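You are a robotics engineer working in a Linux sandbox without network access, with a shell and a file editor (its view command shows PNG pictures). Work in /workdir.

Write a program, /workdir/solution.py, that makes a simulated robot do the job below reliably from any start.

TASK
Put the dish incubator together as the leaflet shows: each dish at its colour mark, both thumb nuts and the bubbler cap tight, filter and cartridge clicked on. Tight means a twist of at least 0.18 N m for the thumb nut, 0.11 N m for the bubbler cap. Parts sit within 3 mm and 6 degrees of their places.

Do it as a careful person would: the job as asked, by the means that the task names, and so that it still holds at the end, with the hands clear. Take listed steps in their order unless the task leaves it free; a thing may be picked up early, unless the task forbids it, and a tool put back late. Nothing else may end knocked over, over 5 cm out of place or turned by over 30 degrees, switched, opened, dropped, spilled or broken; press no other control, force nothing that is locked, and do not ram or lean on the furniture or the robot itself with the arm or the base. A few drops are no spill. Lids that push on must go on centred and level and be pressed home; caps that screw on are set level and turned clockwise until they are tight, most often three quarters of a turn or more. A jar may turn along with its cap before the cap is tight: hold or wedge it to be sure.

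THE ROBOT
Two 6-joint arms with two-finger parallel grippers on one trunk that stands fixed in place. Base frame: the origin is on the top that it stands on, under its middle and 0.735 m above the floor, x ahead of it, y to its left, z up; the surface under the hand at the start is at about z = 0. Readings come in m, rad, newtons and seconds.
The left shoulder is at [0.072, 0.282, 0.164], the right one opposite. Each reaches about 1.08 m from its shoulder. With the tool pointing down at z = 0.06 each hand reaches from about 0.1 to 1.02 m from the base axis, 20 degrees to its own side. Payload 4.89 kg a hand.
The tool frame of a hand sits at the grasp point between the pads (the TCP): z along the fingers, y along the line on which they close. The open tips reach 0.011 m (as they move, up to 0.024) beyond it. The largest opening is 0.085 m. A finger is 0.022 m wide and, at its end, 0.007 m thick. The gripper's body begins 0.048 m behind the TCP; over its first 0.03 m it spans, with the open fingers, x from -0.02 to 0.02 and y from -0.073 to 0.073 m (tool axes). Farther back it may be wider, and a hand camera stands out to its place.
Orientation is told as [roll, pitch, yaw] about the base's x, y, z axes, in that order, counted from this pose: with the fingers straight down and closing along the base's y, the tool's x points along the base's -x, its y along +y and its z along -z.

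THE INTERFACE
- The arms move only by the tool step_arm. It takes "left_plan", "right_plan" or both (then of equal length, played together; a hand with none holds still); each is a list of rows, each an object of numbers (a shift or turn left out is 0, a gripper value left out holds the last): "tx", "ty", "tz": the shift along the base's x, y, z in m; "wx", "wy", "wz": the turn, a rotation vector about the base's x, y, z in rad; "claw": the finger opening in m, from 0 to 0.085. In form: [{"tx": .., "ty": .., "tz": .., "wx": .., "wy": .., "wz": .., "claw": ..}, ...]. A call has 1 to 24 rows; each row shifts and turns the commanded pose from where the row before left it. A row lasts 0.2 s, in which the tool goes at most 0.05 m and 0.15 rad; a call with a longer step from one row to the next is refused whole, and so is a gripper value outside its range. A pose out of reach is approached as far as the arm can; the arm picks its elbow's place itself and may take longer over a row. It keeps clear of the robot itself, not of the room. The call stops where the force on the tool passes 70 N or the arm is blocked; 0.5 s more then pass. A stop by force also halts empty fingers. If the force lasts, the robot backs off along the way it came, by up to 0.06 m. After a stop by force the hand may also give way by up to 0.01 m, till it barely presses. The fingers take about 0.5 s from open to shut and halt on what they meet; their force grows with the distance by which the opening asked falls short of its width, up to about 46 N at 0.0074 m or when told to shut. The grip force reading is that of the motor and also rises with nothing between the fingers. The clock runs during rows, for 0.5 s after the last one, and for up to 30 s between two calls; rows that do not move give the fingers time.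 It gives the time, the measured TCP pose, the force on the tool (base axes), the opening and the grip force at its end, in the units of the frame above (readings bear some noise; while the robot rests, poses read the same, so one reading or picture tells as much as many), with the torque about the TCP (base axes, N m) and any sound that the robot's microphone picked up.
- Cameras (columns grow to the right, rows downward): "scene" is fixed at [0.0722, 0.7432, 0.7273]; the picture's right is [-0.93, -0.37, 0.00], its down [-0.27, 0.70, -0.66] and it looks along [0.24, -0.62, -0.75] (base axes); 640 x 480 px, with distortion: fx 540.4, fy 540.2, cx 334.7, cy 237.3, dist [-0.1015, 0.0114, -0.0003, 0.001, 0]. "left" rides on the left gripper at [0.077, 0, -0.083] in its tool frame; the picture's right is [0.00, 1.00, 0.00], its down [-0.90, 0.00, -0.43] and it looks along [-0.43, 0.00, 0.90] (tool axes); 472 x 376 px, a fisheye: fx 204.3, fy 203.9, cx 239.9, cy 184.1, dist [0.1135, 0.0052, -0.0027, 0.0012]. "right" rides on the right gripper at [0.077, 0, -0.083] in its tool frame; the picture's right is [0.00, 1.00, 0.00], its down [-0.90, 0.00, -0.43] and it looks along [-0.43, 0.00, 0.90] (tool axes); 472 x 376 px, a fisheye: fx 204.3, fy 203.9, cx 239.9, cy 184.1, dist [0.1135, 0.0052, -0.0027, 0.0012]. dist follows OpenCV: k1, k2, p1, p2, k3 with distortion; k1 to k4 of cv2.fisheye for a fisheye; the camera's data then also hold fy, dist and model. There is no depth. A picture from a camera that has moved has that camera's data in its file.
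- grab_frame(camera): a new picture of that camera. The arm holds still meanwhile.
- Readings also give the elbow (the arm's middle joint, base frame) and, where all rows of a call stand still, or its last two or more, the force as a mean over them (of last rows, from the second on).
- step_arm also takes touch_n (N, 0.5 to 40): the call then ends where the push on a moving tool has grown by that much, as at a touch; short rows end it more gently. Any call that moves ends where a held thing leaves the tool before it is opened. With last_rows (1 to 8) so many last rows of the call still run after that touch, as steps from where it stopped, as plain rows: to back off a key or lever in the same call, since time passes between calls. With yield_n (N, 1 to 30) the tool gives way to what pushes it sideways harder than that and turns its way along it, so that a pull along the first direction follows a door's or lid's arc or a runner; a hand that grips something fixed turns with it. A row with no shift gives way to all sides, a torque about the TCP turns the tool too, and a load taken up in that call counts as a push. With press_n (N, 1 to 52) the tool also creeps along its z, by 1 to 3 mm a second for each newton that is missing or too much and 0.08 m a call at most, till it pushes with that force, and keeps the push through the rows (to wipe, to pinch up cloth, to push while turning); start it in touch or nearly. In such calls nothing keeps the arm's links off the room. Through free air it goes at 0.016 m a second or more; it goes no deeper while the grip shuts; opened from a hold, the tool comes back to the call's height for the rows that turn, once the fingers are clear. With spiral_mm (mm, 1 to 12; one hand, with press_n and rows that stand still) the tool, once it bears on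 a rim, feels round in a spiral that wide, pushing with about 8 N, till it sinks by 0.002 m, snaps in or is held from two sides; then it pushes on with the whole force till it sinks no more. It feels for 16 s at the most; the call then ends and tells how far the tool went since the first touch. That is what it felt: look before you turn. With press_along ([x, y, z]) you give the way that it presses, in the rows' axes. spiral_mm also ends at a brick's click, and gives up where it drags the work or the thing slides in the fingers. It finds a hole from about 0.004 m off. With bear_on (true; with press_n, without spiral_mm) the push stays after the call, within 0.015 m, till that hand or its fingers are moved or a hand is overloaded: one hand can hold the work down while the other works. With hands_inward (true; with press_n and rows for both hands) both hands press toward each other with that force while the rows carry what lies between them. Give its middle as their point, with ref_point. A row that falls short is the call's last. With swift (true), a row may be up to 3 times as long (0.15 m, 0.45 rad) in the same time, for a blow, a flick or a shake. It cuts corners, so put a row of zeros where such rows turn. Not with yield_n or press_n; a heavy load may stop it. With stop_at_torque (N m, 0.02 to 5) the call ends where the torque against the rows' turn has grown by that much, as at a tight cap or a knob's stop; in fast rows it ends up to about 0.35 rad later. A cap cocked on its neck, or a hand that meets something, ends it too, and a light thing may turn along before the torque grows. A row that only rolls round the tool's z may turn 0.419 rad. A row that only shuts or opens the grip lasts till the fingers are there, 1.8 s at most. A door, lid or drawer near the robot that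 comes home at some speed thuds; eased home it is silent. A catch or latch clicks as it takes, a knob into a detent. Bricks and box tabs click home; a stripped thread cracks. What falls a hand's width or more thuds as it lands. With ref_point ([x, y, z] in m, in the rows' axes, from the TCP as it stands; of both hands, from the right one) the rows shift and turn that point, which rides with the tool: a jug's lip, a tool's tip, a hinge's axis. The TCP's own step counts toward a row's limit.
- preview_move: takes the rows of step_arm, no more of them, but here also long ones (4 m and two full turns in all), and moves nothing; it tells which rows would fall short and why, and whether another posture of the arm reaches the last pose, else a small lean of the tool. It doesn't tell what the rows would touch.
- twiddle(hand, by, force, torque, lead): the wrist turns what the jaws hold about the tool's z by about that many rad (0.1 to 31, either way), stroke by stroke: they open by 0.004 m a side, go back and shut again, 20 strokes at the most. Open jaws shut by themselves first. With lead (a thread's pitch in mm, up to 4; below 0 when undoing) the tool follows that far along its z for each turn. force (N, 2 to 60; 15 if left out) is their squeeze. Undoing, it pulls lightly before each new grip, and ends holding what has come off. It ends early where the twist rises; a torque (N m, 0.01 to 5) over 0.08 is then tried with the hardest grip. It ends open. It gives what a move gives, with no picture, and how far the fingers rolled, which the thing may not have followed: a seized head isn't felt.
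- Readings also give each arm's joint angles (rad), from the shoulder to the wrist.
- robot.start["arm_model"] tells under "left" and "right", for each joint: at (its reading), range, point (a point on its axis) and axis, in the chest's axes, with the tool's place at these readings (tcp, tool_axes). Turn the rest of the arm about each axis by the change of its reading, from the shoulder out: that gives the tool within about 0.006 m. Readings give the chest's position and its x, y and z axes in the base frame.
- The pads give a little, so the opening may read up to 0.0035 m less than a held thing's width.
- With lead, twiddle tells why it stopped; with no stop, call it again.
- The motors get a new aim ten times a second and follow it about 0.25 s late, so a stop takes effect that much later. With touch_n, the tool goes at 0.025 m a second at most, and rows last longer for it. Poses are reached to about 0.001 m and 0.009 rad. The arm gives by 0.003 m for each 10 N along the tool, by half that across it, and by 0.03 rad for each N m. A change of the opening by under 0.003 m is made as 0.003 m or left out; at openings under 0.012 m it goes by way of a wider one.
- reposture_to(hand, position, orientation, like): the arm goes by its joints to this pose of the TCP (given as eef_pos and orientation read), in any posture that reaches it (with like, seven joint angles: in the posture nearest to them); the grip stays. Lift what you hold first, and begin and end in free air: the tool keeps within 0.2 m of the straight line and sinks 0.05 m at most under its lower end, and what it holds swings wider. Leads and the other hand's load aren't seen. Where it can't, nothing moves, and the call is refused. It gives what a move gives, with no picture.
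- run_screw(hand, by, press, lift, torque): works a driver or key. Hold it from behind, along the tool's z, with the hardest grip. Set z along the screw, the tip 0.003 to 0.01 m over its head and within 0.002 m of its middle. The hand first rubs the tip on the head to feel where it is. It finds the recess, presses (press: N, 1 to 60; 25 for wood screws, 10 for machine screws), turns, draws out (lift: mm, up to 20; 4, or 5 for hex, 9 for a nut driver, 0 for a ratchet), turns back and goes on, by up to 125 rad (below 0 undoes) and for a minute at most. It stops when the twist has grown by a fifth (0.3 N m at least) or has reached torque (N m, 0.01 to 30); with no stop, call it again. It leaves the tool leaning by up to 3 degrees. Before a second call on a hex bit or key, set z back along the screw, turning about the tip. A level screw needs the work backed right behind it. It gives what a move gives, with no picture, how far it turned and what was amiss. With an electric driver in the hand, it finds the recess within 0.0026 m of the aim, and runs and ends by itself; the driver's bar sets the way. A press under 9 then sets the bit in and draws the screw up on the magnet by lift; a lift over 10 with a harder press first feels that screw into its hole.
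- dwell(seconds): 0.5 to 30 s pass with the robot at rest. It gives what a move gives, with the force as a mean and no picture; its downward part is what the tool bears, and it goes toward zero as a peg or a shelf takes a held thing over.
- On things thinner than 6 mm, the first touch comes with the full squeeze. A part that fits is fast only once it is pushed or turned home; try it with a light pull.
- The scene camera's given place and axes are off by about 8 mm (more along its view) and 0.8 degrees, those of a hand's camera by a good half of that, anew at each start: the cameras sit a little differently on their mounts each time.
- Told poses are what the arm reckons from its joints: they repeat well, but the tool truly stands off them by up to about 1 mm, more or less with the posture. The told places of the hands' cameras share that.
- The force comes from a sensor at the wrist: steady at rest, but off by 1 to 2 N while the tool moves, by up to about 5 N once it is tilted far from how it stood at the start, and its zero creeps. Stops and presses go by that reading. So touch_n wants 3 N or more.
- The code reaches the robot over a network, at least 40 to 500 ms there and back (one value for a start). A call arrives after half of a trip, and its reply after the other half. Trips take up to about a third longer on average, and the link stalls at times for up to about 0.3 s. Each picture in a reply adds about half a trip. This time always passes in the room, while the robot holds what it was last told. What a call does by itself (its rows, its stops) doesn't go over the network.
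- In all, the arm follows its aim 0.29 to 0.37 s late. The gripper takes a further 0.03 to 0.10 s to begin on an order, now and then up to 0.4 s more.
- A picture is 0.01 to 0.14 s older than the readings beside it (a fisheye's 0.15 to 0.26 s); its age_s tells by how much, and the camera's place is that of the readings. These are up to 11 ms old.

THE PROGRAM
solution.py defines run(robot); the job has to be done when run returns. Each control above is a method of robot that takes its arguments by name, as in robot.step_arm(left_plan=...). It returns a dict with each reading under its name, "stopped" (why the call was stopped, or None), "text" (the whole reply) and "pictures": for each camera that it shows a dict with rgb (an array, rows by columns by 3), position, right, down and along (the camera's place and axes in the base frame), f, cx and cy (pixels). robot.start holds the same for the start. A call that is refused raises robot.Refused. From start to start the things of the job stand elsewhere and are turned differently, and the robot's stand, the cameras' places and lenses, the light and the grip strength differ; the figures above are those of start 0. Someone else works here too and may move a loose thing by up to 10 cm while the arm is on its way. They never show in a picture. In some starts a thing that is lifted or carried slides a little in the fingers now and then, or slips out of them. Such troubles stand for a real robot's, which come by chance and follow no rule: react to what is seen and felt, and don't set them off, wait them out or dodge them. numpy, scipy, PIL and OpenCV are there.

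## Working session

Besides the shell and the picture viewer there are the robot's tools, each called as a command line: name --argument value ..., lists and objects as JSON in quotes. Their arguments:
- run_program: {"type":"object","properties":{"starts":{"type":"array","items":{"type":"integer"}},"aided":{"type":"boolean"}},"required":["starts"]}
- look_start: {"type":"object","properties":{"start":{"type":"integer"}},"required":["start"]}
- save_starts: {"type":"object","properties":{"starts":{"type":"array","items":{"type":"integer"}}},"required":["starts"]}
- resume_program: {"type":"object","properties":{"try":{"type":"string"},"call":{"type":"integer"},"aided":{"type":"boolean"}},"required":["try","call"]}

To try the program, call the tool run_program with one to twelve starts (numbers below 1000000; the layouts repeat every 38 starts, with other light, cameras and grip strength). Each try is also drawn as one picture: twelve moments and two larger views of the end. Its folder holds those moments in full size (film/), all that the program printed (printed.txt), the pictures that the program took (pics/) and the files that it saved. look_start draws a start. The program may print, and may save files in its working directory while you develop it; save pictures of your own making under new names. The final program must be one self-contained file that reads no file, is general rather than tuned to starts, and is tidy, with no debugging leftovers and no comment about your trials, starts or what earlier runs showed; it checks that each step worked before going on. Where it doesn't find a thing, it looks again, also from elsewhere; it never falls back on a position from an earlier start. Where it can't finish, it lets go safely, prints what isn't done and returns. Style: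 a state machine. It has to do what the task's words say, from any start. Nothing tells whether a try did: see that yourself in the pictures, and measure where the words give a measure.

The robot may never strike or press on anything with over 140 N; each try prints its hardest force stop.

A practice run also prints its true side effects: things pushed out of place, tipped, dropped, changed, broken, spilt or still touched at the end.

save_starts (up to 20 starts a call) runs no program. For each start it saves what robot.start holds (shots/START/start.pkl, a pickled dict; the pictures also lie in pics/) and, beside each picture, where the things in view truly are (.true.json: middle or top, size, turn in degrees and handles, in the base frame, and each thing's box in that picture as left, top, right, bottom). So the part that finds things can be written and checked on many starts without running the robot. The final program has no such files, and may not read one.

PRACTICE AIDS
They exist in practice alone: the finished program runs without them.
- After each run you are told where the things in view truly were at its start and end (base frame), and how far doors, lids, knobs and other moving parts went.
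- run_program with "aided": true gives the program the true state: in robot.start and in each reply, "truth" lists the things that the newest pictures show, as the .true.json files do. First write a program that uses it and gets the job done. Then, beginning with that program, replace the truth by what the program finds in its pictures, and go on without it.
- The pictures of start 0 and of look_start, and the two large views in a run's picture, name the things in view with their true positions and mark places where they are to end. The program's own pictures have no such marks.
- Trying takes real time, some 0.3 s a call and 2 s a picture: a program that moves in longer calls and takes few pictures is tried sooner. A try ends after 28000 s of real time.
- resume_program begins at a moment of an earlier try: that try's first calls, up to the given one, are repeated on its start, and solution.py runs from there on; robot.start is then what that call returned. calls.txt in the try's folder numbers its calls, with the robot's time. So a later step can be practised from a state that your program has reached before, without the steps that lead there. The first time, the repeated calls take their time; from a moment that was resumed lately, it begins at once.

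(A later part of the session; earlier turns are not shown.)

View /workdir/view/a.png

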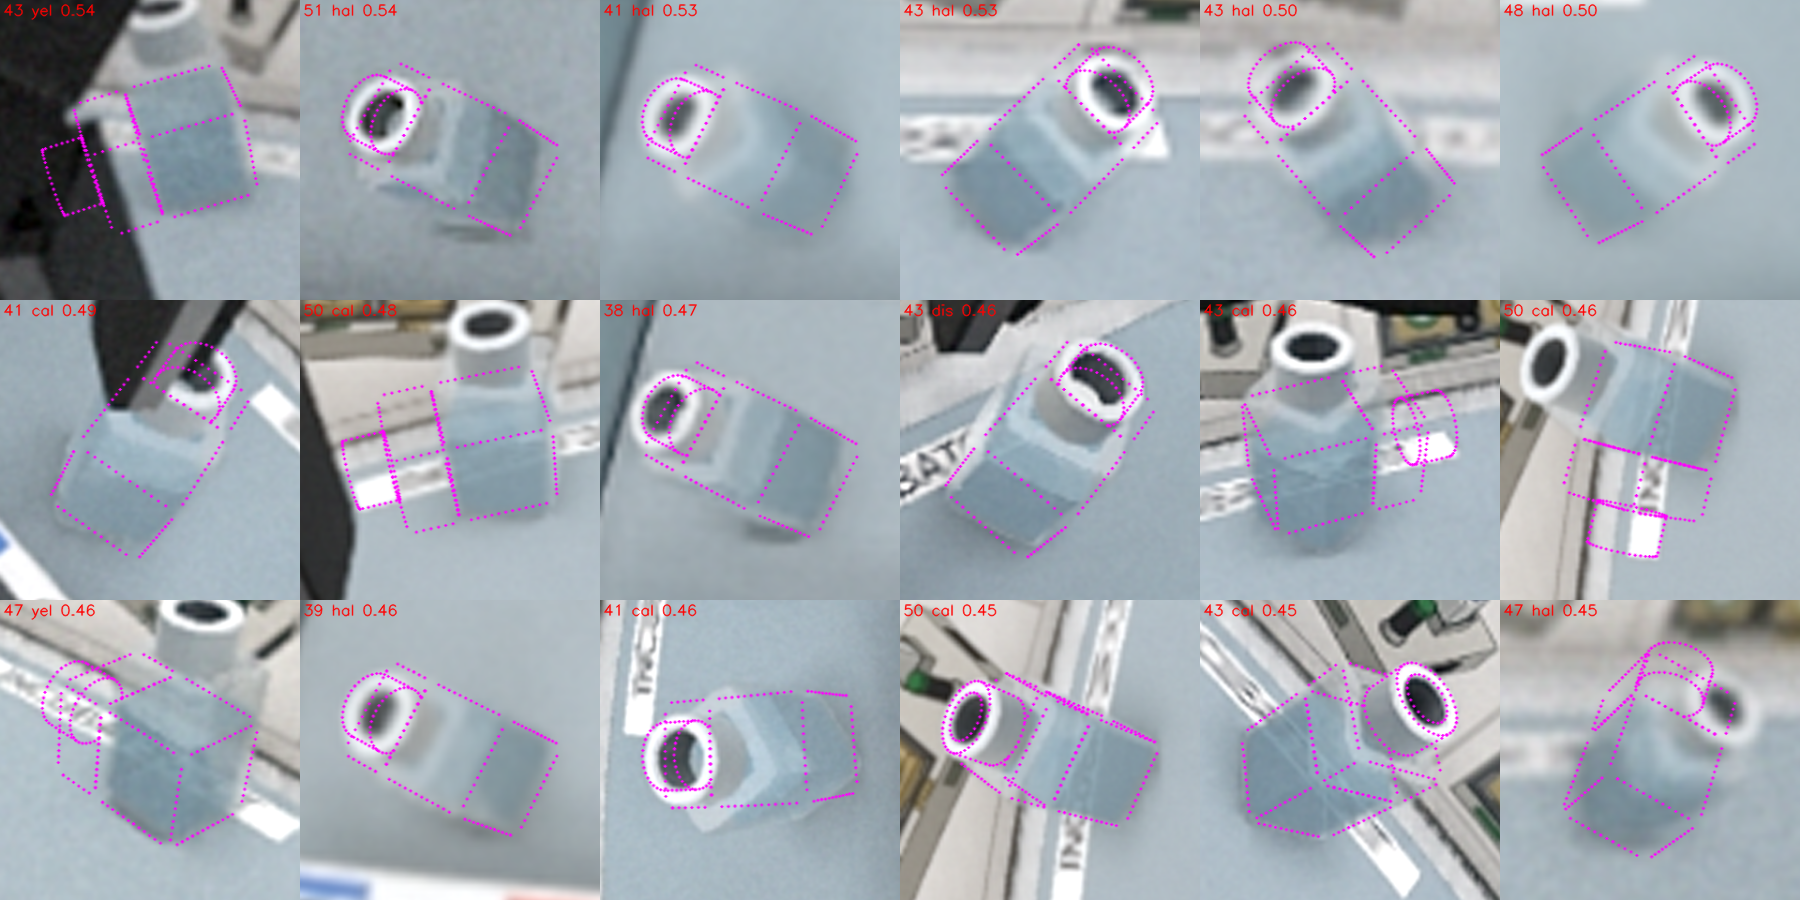

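```bash
cd /workdir && ls && cat build.sh && wc -l src/*.py
```

```text
__pycache__
ba0.py
base0.py
build.sh
cal006.npy
cam0.py
col1.py
data.py
dbg.py
dev.py
exp1.py
exp10.py
exp2.py
exp3.py
exp4.py
exp5.py
exp6.py
exp7.py
exp8.py
exp9.py
expc.py
layout.py
lib0.py
m1.py
m2.py
m3.py
meas.py
meas2.py
mont.py
montage.py
pics
plan_test.py
reach.py
runs
shots
solution.py
src
start0
t1.py
t10.py
t11.py
t12.py
t13.py
t14.py
t15.py
t2.py
t3.py
t4.py
t5.py
t6.py
t7.py
t8.py
t9.py
truth_tab.py
truthworld.py
view
viz.py
walls.py
#!/bin/bash
# usage: build.sh [extra dev files appended after the sources]
cd /workdir && cat src/p*.py "$@" > solution.py && python3 -m py_compile solution.py && wc -l solution.py
  189 src/p1_shapes.py
  127 src/p2_models.py
  247 src/p3_vision.py
  170 src/p4_arms.py
  194 src/p5_world.py
  304 src/p6_eyes.py
 1231 total
```

```bash
cd /workdir && cat src/p1_shapes.py src/p2_models.py
```

```text
"""Put the dish incubator together, in the leaflet's order.

Every part is a small model of boxes and cylinders. The same models are fitted to the
hand cameras' pictures and are used to plan grasps and paths that touch nothing else.
Poses are 4 x 4 matrices in the robot's base frame; lengths are in metres.
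"""
import functools
import itertools
from dataclasses import dataclass

import cv2
import numpy as np
from scipy.spatial.transform import Rotation

MM = 0.001
DEG = np.pi / 180
X, Y, Z = np.eye(3)


# ---------------------------------------------------------------- poses

def turn(vector):
    return Rotation.from_rotvec(vector).as_matrix()


def rotvec(matrix):
    return Rotation.from_matrix(matrix).as_rotvec()


def rigid(position=(0, 0, 0), rotation=np.eye(3)):
    pose = np.eye(4)
    pose[:3, :3], pose[:3, 3] = rotation, position
    return pose


def inverse(pose):
    return rigid(-pose[:3, 3] @ pose[:3, :3], pose[:3, :3].T)


def carry(pose, points):
    return np.asarray(points) @ pose[:3, :3].T + pose[:3, 3]


def shifted(pose, shift):
    return rigid(pose[:3, 3] + shift, pose[:3, :3])


def length(vectors):
    return np.sqrt(np.einsum("...i,...i", vectors, vectors))


def unit(vectors):
    return vectors / (length(vectors)[..., None] + 1e-12)


def wrap(angle, period=2 * np.pi):
    return (angle + period / 2) % period - period / 2


def angle_between(a, b):
    return np.arccos(np.clip(a @ b, -1, 1))


def shortest_turn(a, b):
    """The rotation vector that takes unit vector a to unit vector b."""
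    return unit(np.cross(a, b)) * angle_between(a, b)


def level_across(axis):
    """A rotation whose z is this axis and whose x is level."""
    across = unit(np.cross(Z, axis))
    return np.array([across, np.cross(axis, across), axis]).T


def heading(pose):
    return np.arctan2(pose[1, 0], pose[0, 0])


def tilt(pose):
    return angle_between(pose[:3, 2], Z)


def circle(count):
    angles = (np.arange(count) + 0.5) * 2 * np.pi / count
    return np.c_[np.cos(angles), np.sin(angles), np.zeros(count)]


def spread(half, spacing):
    """Evenly spaced points inside -half..half."""
    count = max(1, round(2 * half / spacing))
    return ((np.arange(count) + 0.5) / count * 2 - 1) * half


# ---------------------------------------------------------------- shapes

class Solid:
    """An upright cylinder (size: its radius) or box (size: two half widths), given in mm.

    holes lists round openings in its end faces as (radius, y, +1 top or -1 bottom).
    """

    def __init__(self, paint, size, low, high, at=(0, 0), holes=()):
        self.paint = paint
        self.round = np.isscalar(size)
        self.half = np.array([*np.broadcast_to(size, 2), (high - low) / 2]) * MM
        self.centre = np.array([*at, (low + high) / 2]) * MM
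        self.holes = [(radius * MM, y * MM, side) for radius, y, side in holes]
        self.rims = None

    def distance(self, points):
        offset = np.abs(points - self.centre)
        if self.round:
            gaps = np.stack([length(offset[..., :2]) - self.half[0], offset[..., 2] - self.half[2]], -1)
        else:
            gaps = offset - self.half
        return length(np.maximum(gaps, 0)) + np.minimum(gaps.max(-1), 0)

    def hides(self, points, eye):
        """Which points have this solid between them and the eye."""
        start, ray = eye - self.centre, points - eye + 1e-9
        near, far = (-self.half - start) / ray, (self.half - start) / ray
        enter, leave = np.minimum(near, far).max(1), np.maximum(near, far).min(1)
        if self.round:
            a, b, c = (ray[:, :2] ** 2).sum(1), ray[:, :2] @ start[:2], start[:2] @ start[:2] - self.half[0] ** 2
            root = np.sqrt(np.maximum(b * b - a * c, 0))
            enter, leave = np.maximum(enter, (-b - root) / a), np.minimum(leave, (-b + root) / a)
        return np.maximum(enter, 0) < np.minimum(leave, 1)

    def skin(self, spacing):
        """Points on the surface, and their normals."""
        points, normals = [], []
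        for axis, side in itertools.product([2] if self.round else range(3), (-1, 1)):
            ranges = [[side * h] if i == axis else spread(h, spacing) for i, h in enumerate(self.half)]
            face = np.array(list(itertools.product(*ranges)))
            if self.round:
                face = face[length(face[:, :2]) < self.half[0]]
            for radius, y, hole_side in self.holes:
                if axis == 2 and side == hole_side:
                    face = face[length(face[:, :2] - (0, y)) > radius]
            points.append(face)
            normals.append(np.tile(side * np.eye(3)[axis], (len(face), 1)))
        if self.round:
            radial = circle(max(8, round(2 * np.pi * self.half[0] / spacing)))
            for height in spread(self.half[2], spacing):
                points.append(radial * self.half[0] + height * Z)
                normals.append(radial)
        return np.vstack(points) + self.centre, np.vstack(normals)

    def sharp_edges(self):
        """Rows of (point, normal of one face, normal of the other, is a hole's rim)."""
        rows = []
        spacing = np.clip(self.half.max() / 7, 2 * MM, 4 * MM)

        def ring(radius, y, side, hole):
            for radial in circle(max(8, round(2 * np.pi * radius / spacing))):
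                point = radial * radius + (0, y, side * self.half[2])
                rows.append([*point, *side * Z, *(-radial if hole else radial), hole])

        for radius, y, side in self.holes:
            ring(radius, y, side, True)
        if self.round:
            for side in (-1, 1):
                ring(self.half[0], 0, side, False)
        else:
            for (i, j, k), a, b in itertools.product([(2, 0, 1), (2, 1, 0), (0, 1, 2)], (-1, 1), (-1, 1)):
                first, second = a * np.eye(3)[i], b * np.eye(3)[j]
                for along in spread(self.half[k] * 0.85, spacing):
                    rows.append([*(first + second) * self.half + along * np.eye(3)[k], *first, *second, False])
        return np.array(rows)

    def edges(self, eye):
        """Edge points facing the eye: place, tangent, outward way, is a crease, is a hole's rim."""
        if self.rims is None:
            self.rims = self.sharp_edges()
        points, first, second, hole = self.rims[:, :3], self.rims[:, 3:6], self.rims[:, 6:9], self.rims[:, 9] > 0
        eye = eye - self.centre
        sees_first, sees_second = ((eye - points) * first).sum(1) > 0, ((eye - points) * second).sum(1) > 0
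        seen = sees_first | (sees_second & ~hole)
        crease = sees_first & sees_second & ~hole
        outward = np.where((hole | crease)[:, None], second, first + second)
        rows = np.c_[points, np.cross(first, second), outward, crease, hole][seen]
        if self.round and length(eye[:2]) > 1.5 * self.half[0]:
            for side in (-1, 1):
                radial = turn(side * np.arccos(self.half[0] / length(eye[:2])) * Z) @ unit(eye * (1, 1, 0))
                line = [[*radial * self.half[0] + height * Z, *Z, *radial, False, False]
                        for height in spread(self.half[2], 2 * MM)]
                rows = np.vstack([rows, line])
        rows[:, :3] += self.centre
        return rows


class Thing:
    """Solids that belong together, in a frame at the middle of their underside."""

    def __init__(self, solids):
        self.solids = solids
        self.middle = np.mean([solid.centre for solid in solids], axis=0)
        self.bound = max(length(np.abs(solid.centre - self.middle) + solid.half) for solid in solids)

    def distance(self, points):
        return np.min([solid.distance(points) for solid in self.solids], axis=0)


class Part(Thing):
    """A loose part of the kit. Its first solid is the one that is looked for in pictures.

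    width: its size between the fingers. grip: the height at which they take it, and bite: how
    far their tips go past that. sides: how many turns about its axis look alike (0: round).
    side_grip: the height at which it is taken when it lies, if it can lie.
    """

    def __init__(self, name, solids, width, grip, bite, sides=0, side_grip=None, unseen=()):
        super().__init__([*solids, *unseen])
        self.name, self.shown, self.sides = name, solids, sides
        self.width, self.grip, self.bite = width * MM, grip * MM, bite * MM
        self.side_grip = side_grip and side_grip * MM
        self.skins = [solid.skin(max(4 * MM, solid.half.max() / 6)) for solid in self.solids]
        self.skin = np.vstack([points for points, _ in self.skins])

    def hold(self, lean, tipped, slide=0.0):
        """The part's pose in the frame of a tool that takes it across its x, leaning off its axis."""
        if tipped < 30 * DEG:
            height, bite, slant = self.grip, self.bite, abs(lean)
        else:
            height, bite, slant = self.side_grip or self.grip, self.width / 2 - 3 * MM, abs(tipped - abs(lean))
        depth = min((bite - PAD_HALF_WIDTH * np.sin(slant)) / np.cos(slant), 14 * MM)
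        axes = turn(lean * X) @ np.array([Y, X, -Z]).T
        return inverse(rigid((height + slide) * Z + (depth - tip_reach(self.width)) * axes[:, 2], axes))


COLOURS = ("red", "green", "blue", "yellow")
PLATE = Part("dish plate", [Solid("yellow", (28, 52), 0, 13, holes=[(18.6, 26, 1), (18.6, -26, 1)])],
             width=56, grip=7, bite=4.5, sides=2)
DISHES = {colour: Part(colour + " dish", [Solid(colour, 18, 7, 14, holes=[(11, 0, 1)])],
                       width=37, grip=10.5, bite=4, unseen=[Solid("glass", 17.5, 0, 7)]) for colour in COLOURS}
COVER = Part("cover", [Solid("blue", (5.2, 25.2), 38, 57.6)],
             width=12, grip=49, bite=6.5, sides=2, unseen=[Solid("glass", (62, 81), 0, 38)])
NUT = Part("thumb nut", [Solid("black", 12.7, 4, 14, holes=[(3, 0, 1)]), Solid("black", 7, 0, 4)],
           width=25.4, grip=9, bite=5, side_grip=8)
BOTTLE = Part("bottle", [Solid("white", 12, 54, 68, holes=[(8, 0, 1)]), Solid("glass", (17.1, 17.1), 35, 53.5),
                         Solid("water", (17.1, 17.1), 0, 35)],
              width=34, grip=42, bite=10, sides=4, side_grip=38)
CAP = Part("bubbler cap", [Solid("blue", 17, 35, 53), Solid("white", 4, 53, 63), Solid("white", 2.8, 0, 35)],
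           width=34, grip=44, bite=7, side_grip=44)
FILTER = Part("gas filter", [Solid("yellow", 15, 12, 20), Solid("white", 3, 20, 32)],
              width=30, grip=16, bite=6, side_grip=16, unseen=[Solid("white", 7, 0, 12)])
CARTRIDGE = Part("cartridge", [Solid("black", 12.9, 12, 50), Solid("green", 12.8, 50, 58),
                               Solid("white", 13, 0, 12, holes=[(4.3, 0, -1)])],
                 width=26, grip=45, bite=12, side_grip=41)
KIT = [PLATE, PLATE, *DISHES.values(), COVER, NUT, NUT, BOTTLE, CAP, FILTER, CARTRIDGE]

# The incubator's frame lies on its top face: x toward the leaflet, y to the left. Sizes in mm.
BOARD_TOP, BASE_TOP = 8 * MM, 48 * MM
PLATE_PLACES = [(0, 93), (0, 7)]
MARK_PLACES = [(69, 93), (69, 7), (-69, 93), (-69, 7)]
STUD_PLACES = [(44, 50), (-44, 50)]
SOCKET_PLACE, NIPPLE_PLACE, HOLDER_PLACE = (30, -92), (-40, -100), (132, -322)
WELL_OFFSET, WELL_FLOOR = 26, 9
MAT = Solid("mat", (63.9, 82.9), -0.02, 0, (0, 50))
BOARD = Solid("board", (155, 380), -48, -40, (72, -2))
HOUSING = Solid("white", (76, 140), -40, -0.1, (0, -2))
HOLDER = Solid("white", 16, -40, -2, HOLDER_PLACE, holes=[(4, 0, 1)])
SOCKET = Solid("white", (22.5, 22.5), 0, 18, SOCKET_PLACE)
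STUDS = [Solid("white", 3, 0, 54, place) for place in STUD_PLACES]
PINS = [Solid("white", 4, -40, -31, place) for place in [(100, -257), (33, -324), (-33, -324)]]
BENCH = Thing([Solid("white", (2000, 2000), -148, -48), BOARD])
WALLS = Thing([Solid("white", (50, 2000), -50, 1500, (505, 0)), Solid("white", (2000, 50), -50, 1500, (0, -720))])
BASE = Thing([HOUSING, SOCKET, *STUDS, Solid("white", 4, 0, 10, NIPPLE_PLACE)])
FIXTURES = [Thing([HOLDER]), Thing(PINS)]
LEAFLET = Thing([Solid("white", (30, 212), 0, 300, (30, 0))])
LEAFLET_POSE = rigid((245 * MM, 0, -BASE_TOP), turn(27 * DEG * Y))
MAST = Thing([Solid("black", 60, 0, 220)])


# ---------------------------------------------------------------- the hand

WIDE_OPEN = 0.085
DOWN = np.diag([-1.0, 1.0, -1.0])
LENS = np.array([0.077, 0, -0.083])
PAD_HALF_WIDTH = 11 * MM
WRIST_SOLIDS = [Solid("hand", 39, -145, -85), Solid("hand", (19, 18), -113, -76, (82, 0)),
                Solid("hand", (20, 8), -122, -96, (52, 0)), Solid("hand", (15, 20), -114, -76, (-44, 0))]


def tip_reach(opening):
    """How far the finger tips stand beyond the TCP."""
    return np.sqrt(0.0575 ** 2 - (opening / 2 - 0.0056) ** 2) - 0.033


def finger_solids(opening):
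    half, tip = opening / 2 / MM, tip_reach(opening) / MM
    solids = [Solid("hand", (20, max(63, half + 31)), -100, min(-48, tip - 62))]
    for side in (-1, 1):
        solids += [Solid("hand", (11.5, 4), tip - 40, tip, (0, side * (half + 4))),
                   Solid("hand", (14, 9), tip - 48, tip - 36, (0, side * (half + 9))),
                   Solid("hand", (19, 16), tip - 64, tip - 45, (0, side * (half + 15)))]
    return solids


@functools.lru_cache(maxsize=None)
def hand_points(opening):
    """Points on the hand's surface, in the tool's frame."""
    solids = finger_solids(opening) + WRIST_SOLIDS
    points = [solid.skin(np.clip(solid.half.min(), 6 * MM, 12 * MM))[0] for solid in solids]
    corners = np.array(list(itertools.product((-1, 1), repeat=3)))
    return np.vstack(points + [solid.centre + corners * solid.half for solid in solids if not solid.round])


def attitude(yaw, lean=np.zeros(3)):
    """The tool pointing down, turned by yaw and then leaned by a level rotation vector."""
    return turn(lean) @ turn(yaw * Z) @ DOWN


def yaw_and_lean(tool):
    lean = shortest_turn(-Z, tool[:3, 2])
    return heading(turn(-lean) @ tool[:3, :3] @ DOWN), lean
```

```bash
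cd /workdir && cat src/p3_vision.py
```

```text
# ---------------------------------------------------------------- pictures

CLEAR_PAINTS = ("glass", "water")
VIVID_PAINTS = (*COLOURS, "black")


def ramp(value, low, high):
    return np.clip((value - low) / (high - low), 0, 1)


def likeness(paint, colours):
    """How far white-balanced colours look like this paint, from 0 to 1."""
    red, green, blue = np.moveaxis(colours, -1, 0)
    top, low = colours.max(-1), colours.min(-1)
    scale = top + 0.06
    if paint == "red":
        return ramp((red - np.maximum(green, blue)) / scale, 0.28, 0.42)
    if paint == "green":
        return ramp((green - np.maximum(red, blue)) / scale, 0.10, 0.22)
    if paint == "blue":
        return ramp((blue - red) / scale, 0.25, 0.40) * ramp((blue - green) / scale, 0.08, 0.18)
    if paint == "yellow":
        return ramp((np.minimum(red, green) - blue) / scale, 0.17, 0.30)
    tint = (blue - red) / scale
    if paint == "black":
        return np.maximum(ramp(top, 0.2, 0.12), ramp(top, 0.55, 0.42) * ramp((top - low) / scale, 0.13, 0.07))
    if paint == "board":
        return ramp(top, 0.2, 0.3) * ramp(tint, 0.04, 0.09)
    if paint == "mat":
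        return ramp(top, 0.62, 0.45) * ramp(top - low, 0.16, 0.09)
    if paint == "white":
        return ramp(top, 0.3, 0.5) * ramp(tint, 0.12, 0.05) * ramp((top - low) / scale, 0.25, 0.15)
    least_tint = -0.02 if paint == "glass" else 0.03
    return ramp(top, 0.3, 0.5) * ramp(tint, least_tint, least_tint + 0.06) * ramp((top - low) / scale, 0.42, 0.32)


class Camera:
    """What has been learnt about a hand's camera: its mount's error and its white."""

    def __init__(self):
        self.error = np.zeros(9)  # shift, turn, then scale and centre of the lens
        self.white = None


class View:
    """One picture from a hand's camera."""

    def __init__(self, picture, camera, tool, opening, body=np.zeros((0, 4))):
        self.picture, self.camera, self.tool, self.body = picture, camera, tool, body
        axes = np.array([picture["right"], picture["down"], picture["along"]], float).T
        self.told = rigid(picture["position"], turn(rotvec(axes)))
        self.fingers = [(solid, tool) for solid in finger_solids(opening)]
        rgb = np.asarray(picture["rgb"], np.float32)
        if camera.white is None:
            camera.white = self.bench_white(rgb)
        self.image = rgb / camera.white
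        self.recalibrate()

    @staticmethod
    def bench_white(rgb):
        pixels = rgb[:len(rgb) // 2].reshape(-1, 3)
        level = pixels.min(1)
        low, high = np.percentile(level, [72, 92])
        return np.median(pixels[(level >= low) & (level <= high)], axis=0).astype(np.float32)

    def recalibrate(self):
        error, picture = self.camera.error, self.picture
        self.pose = self.told @ rigid(error[:3], turn(error[3:6]))
        self.eye = self.pose[:3, 3]
        self.focal = np.array([picture["f"], picture["fy"]]) * (1 + error[6])
        self.middle = np.array([picture["cx"], picture["cy"]]) - 0.5 + error[7:9] * picture["f"]

    def bend(self, angle):
        return angle * np.polyval([*self.picture["dist"][::-1], 1], angle ** 2)

    def project(self, points):
        local = (points - self.eye) @ self.pose[:3, :3]
        off_axis = length(local[..., :2]) + 1e-12
        bent = self.bend(np.arctan2(off_axis, local[..., 2]))
        return local[..., :2] * (bent / off_axis)[..., None] * self.focal + self.middle

    def ray(self, pixels):
        flat = (pixels - self.middle) / self.focal
        angles = np.linspace(0, 1.4, 200)
        angle = np.interp(length(flat), self.bend(angles), angles)[..., None]
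        return np.concatenate([unit(flat) * np.sin(angle), np.cos(angle)], -1) @ self.pose[:3, :3].T

    def at_height(self, pixels, height):
        rays = self.ray(pixels)
        return self.eye + rays * ((height - self.eye[2]) / np.minimum(rays[..., 2:], -0.05))

    def in_frame(self, pixels, margin=4):
        size = np.array(self.image.shape[1::-1])
        inside = ((pixels > margin) & (pixels < size - 1 - margin)).all(-1)
        return inside & (length(pixels - self.middle) < 0.51 * size[0] - margin)

    def colours(self, pixels):
        grid = pixels.reshape(len(pixels), -1, 2).astype(np.float32)
        sampled = cv2.remap(self.image, grid, None, cv2.INTER_CUBIC, borderMode=cv2.BORDER_REPLICATE)
        return sampled.reshape(*pixels.shape[:-1], 3)

    def paint_at(self, paint, points):
        return likeness(paint, self.colours(self.project(points)))

    def sees(self, points, screens=()):
        """Which points are in the picture and not behind the fingers or a screen."""
        seen = self.in_frame(self.project(points))
        for solid, pose in [*self.fingers, *screens]:
            back = inverse(pose)
            seen &= ~solid.hides(carry(back, points), carry(back, self.eye))
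        return seen

    def off_sight_line(self, points, target):
        """How far points are from the line between the eye and target."""
        way, offsets = target - self.eye, points - self.eye
        return length(offsets - np.clip(offsets @ way / (way @ way), 0, 1)[..., None] * way)

    def may_hide(self, screen, part, pose):
        solid, place = screen
        gap = self.off_sight_line(carry(place, solid.centre), carry(pose, part.middle))
        return gap < 1.5 * part.bound + length(solid.half)

    def shows_robot_at(self, point):
        return (self.off_sight_line(self.body[:, :3], point) < self.body[:, 3]).any()


# ---------------------------------------------------------------- fitting models to pictures

PIXEL_NOISE = 0.8


class Edges:
    """A model's edge points in one view, each matched with an edge of the picture."""

    def __init__(self, solids, pose, view, reach, screens=()):
        eye = carry(inverse(pose), view.eye)
        groups = [solid.edges(eye) for solid in solids]
        owner = np.repeat(np.arange(len(solids)), [len(group) for group in groups])
        rows = np.vstack(groups)
        lifted = rows[:, :3] + 0.1 * MM * unit(eye - rows[:, :3])
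        due = np.where(rows[:, 9], 0.1, np.where(rows[:, 10], 0.7, 1.0))
        for index, solid in enumerate(solids):
            if solid.paint in CLEAR_PAINTS:
                due[owner == index] *= 0.3
            else:
                due[(owner != index) & solid.hides(lifted, eye)] = 0
        seen = (due > 0) & view.sees(carry(pose, lifted), screens)
        self.view, self.owner, self.local = view, owner[seen], rows[seen, :3]
        self.due, self.due_hidden, self.leak = due[seen], due[~seen].sum(), 0
        self.normal, self.target, self.weight = np.zeros((0, 2)), np.zeros((0, 2)), np.zeros(0)
        if seen.any():
            self.match(solids, pose, rows[seen], reach)

    def match(self, solids, pose, rows, reach):
        """Search across each edge for the nearest step out of the solid's paint."""
        view = self.view
        pixels = view.project(carry(pose, self.local))
        tangent = unit(view.project(carry(pose, self.local + 0.1 * MM * rows[:, 3:6])) - pixels)
        outward = view.project(carry(pose, self.local + 0.1 * MM * rows[:, 6:9])) - pixels
        normal = tangent[:, ::-1] * (1, -1)
        normal *= np.sign((normal * outward).sum(1) + 1e-12)[:, None]
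        pad = 4
        steps = np.arange(-round(2 * reach) - pad, round(2 * reach) + pad + 1) / 2
        line = pixels[:, None] + steps[:, None] * normal[:, None]
        profile = sum(view.colours(line + side * tangent[:, None]) for side in (-0.8, 0, 0.8)) / 3
        slope, level = length(np.gradient(profile ** 2, axis=1)), profile.mean((1, 2))[:, None]
        like = np.zeros_like(slope)
        for index in np.unique(self.owner):
            like[self.owner == index] = likeness(solids[index].paint, profile[self.owner == index])
        inner, outer = like[:, :-2 * pad], like[:, 2 * pad:]
        before, peak, after = (slope[:, pad + k:slope.shape[1] - pad + k] for k in (-1, 0, 1))
        crease, hole = rows[:, 9:10] > 0, rows[:, 10:11] > 0
        vivid = np.array([solid.paint in VIVID_PAINTS for solid in solids])[self.owner, None] & ~crease & ~hole
        contrast = np.tanh(length(profile[:, :-2 * pad] - profile[:, 2 * pad:]) / (0.07 + 0.12 * level))
        merit = contrast * inner * np.where(crease, outer, 1 - np.where(vivid, 0.8, 0.4) * outer)
        self.leak = (like[:, -1:] * vivid).sum()
        merit *= (peak >= before) & (peak > after)
        steps = steps[pad:-pad]
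        best = np.arange(len(rows)), (merit * np.exp(-0.5 * (steps / reach) ** 2)).argmax(1)
        curve = np.minimum(before - 2 * peak + after, -1e-9)[best]
        offset = steps[best[1]] + np.clip(0.25 * (before - after)[best] / curve, -0.25, 0.25)
        self.normal, self.target, self.weight = normal, pixels + offset[:, None] * normal, merit[best]

    def misses(self, pose):
        """Distances in pixels from the model's edge points to their matches."""
        return ((self.view.project(carry(pose, self.local)) - self.target) * self.normal).sum(1)


def solve_step(misses, weight, offset, sigma, scale):
    """One robust Gauss-Newton step on offset, which is expected to be within sigma of zero."""
    now = misses(offset)
    slopes = np.stack([misses(offset + 1e-5 * axis) - now for axis in np.eye(len(offset))], 1) / 1e-5
    weight = weight / (1 + (now / scale) ** 2) / PIXEL_NOISE ** 2
    information = slopes.T @ (slopes * weight[:, None]) + np.diag(sigma ** -2.0)
    return offset - np.linalg.solve(information, slopes.T @ (weight * now) + offset / sigma ** 2)


def fit(solids, pose, views, sigma, reaches=(6, 4, 3, 2, 1.5, 1.5), screens=(), frame=np.eye(3)):
    """Move a model onto its edges in the views. Returns its pose and the share of edges matched.

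    sigma tells how sure the given pose is: three shifts and three turns along frame's axes.
    With nine more values, the error of the views' camera is fitted as well.
    """
    pivot, camera = carry(pose, solids[0].centre), views[0].camera
    known_error = camera.error

    def moved(offset):
        if len(offset) > 6:
            camera.error = known_error + offset[6:]
            for view in views:
                view.recalibrate()
        return rigid(pivot + frame @ offset[:3], turn(frame @ offset[3:6])) @ shifted(pose, -pivot)

    def misses(offset):
        placed = moved(offset)
        return np.concatenate([edges.misses(placed) for edges in found])

    offset = np.zeros(len(sigma))
    for reach in reaches:
        found = [Edges(solids, moved(offset), view, reach, screens) for view in views]
        weight = np.concatenate([edges.weight for edges in found])
        if len(weight) < 8:
            return pose, 0.0
        for scale in (reach / 2, reach / 4):
            offset = solve_step(misses, weight, offset, np.asarray(sigma), scale)
    due, hidden = np.concatenate([edges.due for edges in found]), sum(edges.due_hidden for edges in found)
    matched = due @ (weight * np.exp(-0.5 * (misses(offset) / PIXEL_NOISE) ** 2)) - sum(edges.leak for edges in found)
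    return moved(offset), min(matched / due.sum(), (matched + 0.4 * hidden) / (due.sum() + hidden))


def appearance(part, pose, view, screens):
    """How much of the part's near side is in sight, and how much of that has the part's paints."""
    eye, facing, seen, painted = carry(inverse(pose), view.eye), 0, 1e-9, 0
    for solid, (points, normals) in zip(part.shown, part.skins):
        points = points + 0.1 * MM * normals
        weight = np.maximum((unit(eye - points) * normals).sum(1), 0) ** 2
        for other in part.shown:
            if other is not solid:
                weight[other.hides(points, eye)] = 0
        points = carry(pose, points)
        facing += weight.sum()
        weight *= view.sees(points, screens)
        seen += weight.sum()
        painted += weight @ view.paint_at(solid.paint, points)
    return seen / facing, painted / seen
```

```bash
cd /workdir && cat src/p4_arms.py
```

```text
# ---------------------------------------------------------------- the arms

MOST_ROWS = 24


class Trouble(Exception):
    """A step did not go as it should; it may be tried again."""


def beads(start, end, radius, count):
    """A link as a row of spheres: x, y, z and radius."""
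    return np.c_[np.linspace(start, end, count), np.full(count, radius)]


def gap_between(first, second):
    return (length(first[:, None, :3] - second[None, :, :3]) - first[:, 3:] - second[:, 3]).min()


def line(start, goal, step=0.045):
    """Poses one row apart on the straight way from start to goal, without start."""
    shift, swing = goal[:3, 3] - start[:3, 3], rotvec(goal[:3, :3] @ start[:3, :3].T)
    count = int(max(length(shift) / step, length(swing) / 0.14)) + 1
    return [rigid(start[:3, 3] + share * shift, turn(share * swing) @ start[:3, :3])
            for share in np.arange(1, count + 1) / count]


def rows_through(poses):
    steps = [np.r_[after[:3, 3] - before[:3, 3], rotvec(after[:3, :3] @ before[:3, :3].T)]
             for before, after in zip(poses, poses[1:])]
    return [dict(zip(("tx", "ty", "tz", "wx", "wy", "wz"), step.tolist())) for step in steps]


class Link:
    """The robot and its latest readings."""

    def __init__(self, robot):
        self.robot, self.reading = robot, dict(robot.start)

    def call(self, control, **arguments):
        try:
            reply = getattr(self.robot, control)(**arguments)
        except self.robot.Refused as refusal:
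            raise Trouble(f"{control} was refused: {refusal}") from refusal
        self.reading.update(reply)
        return reply


class Arm:
    """One arm: its geometry, its readings and its moves."""

    UPPER, FORE, SIDESTEP, WRIST, HAND = 0.425, 0.392, 0.134, 0.1, 0.242
    ROLL_LIMIT, ELBOW_ROOM = 2.85, 0.31

    def __init__(self, link, side):
        self.link, self.side = link, side
        self.mirror = -1 if side == "left" else 1
        self.shoulder = np.add(link.robot.start["arm_model"][side]["point"][0], link.reading["chest position"])
        self.camera = Camera()
        self.rest = rigid(self.shoulder + (0.27, 0.2 * self.mirror, 0.456), DOWN)

    @property
    def pose(self):
        rotation = Rotation.from_euler("xyz", self.read("orientation")).as_matrix()
        return rigid(self.read("eef_pos"), rotation @ DOWN)

    @property
    def opening(self):
        return float(self.read("grip_width"))

    def read(self, name):
        return np.array(self.link.reading[f"{self.side}_{name}"])

    def pan(self, tool):
        """The direction of the arm's plane."""
        wrist = tool[:3, 3] - self.HAND * tool[:3, 2] - self.shoulder
        offset = np.arcsin(min(1, self.SIDESTEP / length(wrist[:2])))
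        return np.arctan2(wrist[1], wrist[0]) - self.mirror * offset

    def links(self, tool):
        """Spheres that cover the arm's inner and outer links, and the room left to its limits."""
        pan, along = self.pan(tool), tool[:3, 2]
        out = np.array([np.cos(pan), np.sin(pan), 0])
        across = np.cross(Z, out)
        inward = self.mirror * across
        wrist = tool[:3, 3] - self.HAND * along
        offset = np.cross(along, across)
        knuckle = wrist - self.WRIST * unit(offset)
        span = np.array([(knuckle - self.shoulder) @ out, knuckle[2] - self.shoulder[2]])
        reach = length(span)
        cosine = (self.UPPER ** 2 + reach ** 2 - self.FORE ** 2) / (2 * self.UPPER * reach)
        rise = np.arctan2(span[1], span[0]) + np.arccos(np.clip(cosine, -1, 1))
        elbow = self.shoulder + self.UPPER * (np.cos(rise) * out + np.sin(rise) * Z)
        step = self.SIDESTEP * inward
        inner = np.vstack([beads(self.shoulder * (1, 1, 0), self.shoulder, 0.065, 4),
                           beads(self.shoulder, self.shoulder + 1.1 * step, 0.06, 4),
                           beads(self.shoulder + step, elbow + step, 0.052, 11)])
        outer = np.vstack([beads(elbow + step, elbow, 0.065, 3), beads(elbow, knuckle - step, 0.048, 10),
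                           beads(knuckle - step, knuckle - step / 2, 0.066, 2), beads(knuckle, wrist, 0.052, 3),
                           beads(wrist - 0.015 * along, wrist + 0.12 * along, 0.044, 4)])
        roll = angle_between(tool[:3, 0], -unit(offset))
        room = min(reach - 0.157, 0.8 - reach, span[0] - 0.02, length(offset) - 0.4, (self.ROLL_LIMIT - roll) / 4,
                   (0.75 - unit(offset)[2]) / 4)
        return inner, outer, room

    def sweep(self, start, goal):
        """A way across that stays clear of the arm's own foot and keeps the wrist's roll in range."""
        def angles(tool):
            yaw, lean = yaw_and_lean(tool)
            return np.r_[self.pan(tool) + wrap(yaw - self.pan(tool)), lean]

        def pushed_out(position):
            offset = (position - self.shoulder) * (1, 1, 0)
            return position + unit(offset) * max(0, self.ELBOW_ROOM - length(offset))

        first, last = angles(start), angles(goal)
        here, there = pushed_out(start[:3, 3]), pushed_out(goal[:3, 3])
        count = int(max(length(there - here) / 0.04, length(last - first) / 0.13)) + 1
        corners = [start]
        for share in np.arange(count + 1) / count:
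            between = first + share * (last - first)
            corners.append(rigid(pushed_out(here + share * (there - here)), attitude(between[0], between[1:])))
        corners.append(goal)
        return [pose for before, after in zip(corners, corners[1:]) if not np.allclose(before, after)
                for pose in line(before, after)]

    def reaches(self, way):
        """Ask the robot whether it can follow this way."""
        poses = [self.pose, *way]
        picks = np.unique(np.linspace(0, len(way), MOST_ROWS + 1).round().astype(int))
        reply = self.link.call("preview_move", **{self.side + "_plan": rows_through([poses[i] for i in picks])})
        return "fall short" not in reply["text"]

    def step(self, rows, **options):
        """Play rows. Returns why they were stopped, if they were."""
        for first in range(0, len(rows), MOST_ROWS):
            plan = {self.side + "_plan": rows[first:first + MOST_ROWS]}
            stopped = self.link.call("step_arm", **plan, **options)["stopped"]
            if stopped:
                return stopped
        return None

    def follow(self, way):
        """Go through free air, and make sure that the way's end was reached."""
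        goal = way[-1]
        for _ in range(3):
            stopped = self.step(rows_through([self.pose, *way]) + [{}])
            miss = length(self.pose[:3, 3] - goal[:3, 3])
            if stopped or miss > 20 * MM:
                break
            if miss < 1.5 * MM:
                return
            way = line(self.pose, goal)
        if stopped or miss > 4 * MM:
            raise Trouble(f"the {self.side} hand did not get where it was sent: {stopped or 'out of reach'}")

    def move(self, goal, step=0.045):
        self.follow(line(self.pose, goal, step))

    def feel(self, goal, force=4):
        """Creep toward goal. Returns whether something was touched on the way."""
        return self.step(rows_through([self.pose, *line(self.pose, goal, 1.2 * MM)]), touch_n=force) is not None

    def set_fingers(self, opening):
        self.step([{"claw": float(np.clip(opening, 0, WIDE_OPEN))}, {}, {}])

    def picture(self):
        picture = self.link.call("grab_frame", camera=self.side)["pictures"][self.side]
        return View(picture, self.camera, self.pose, self.opening)
```

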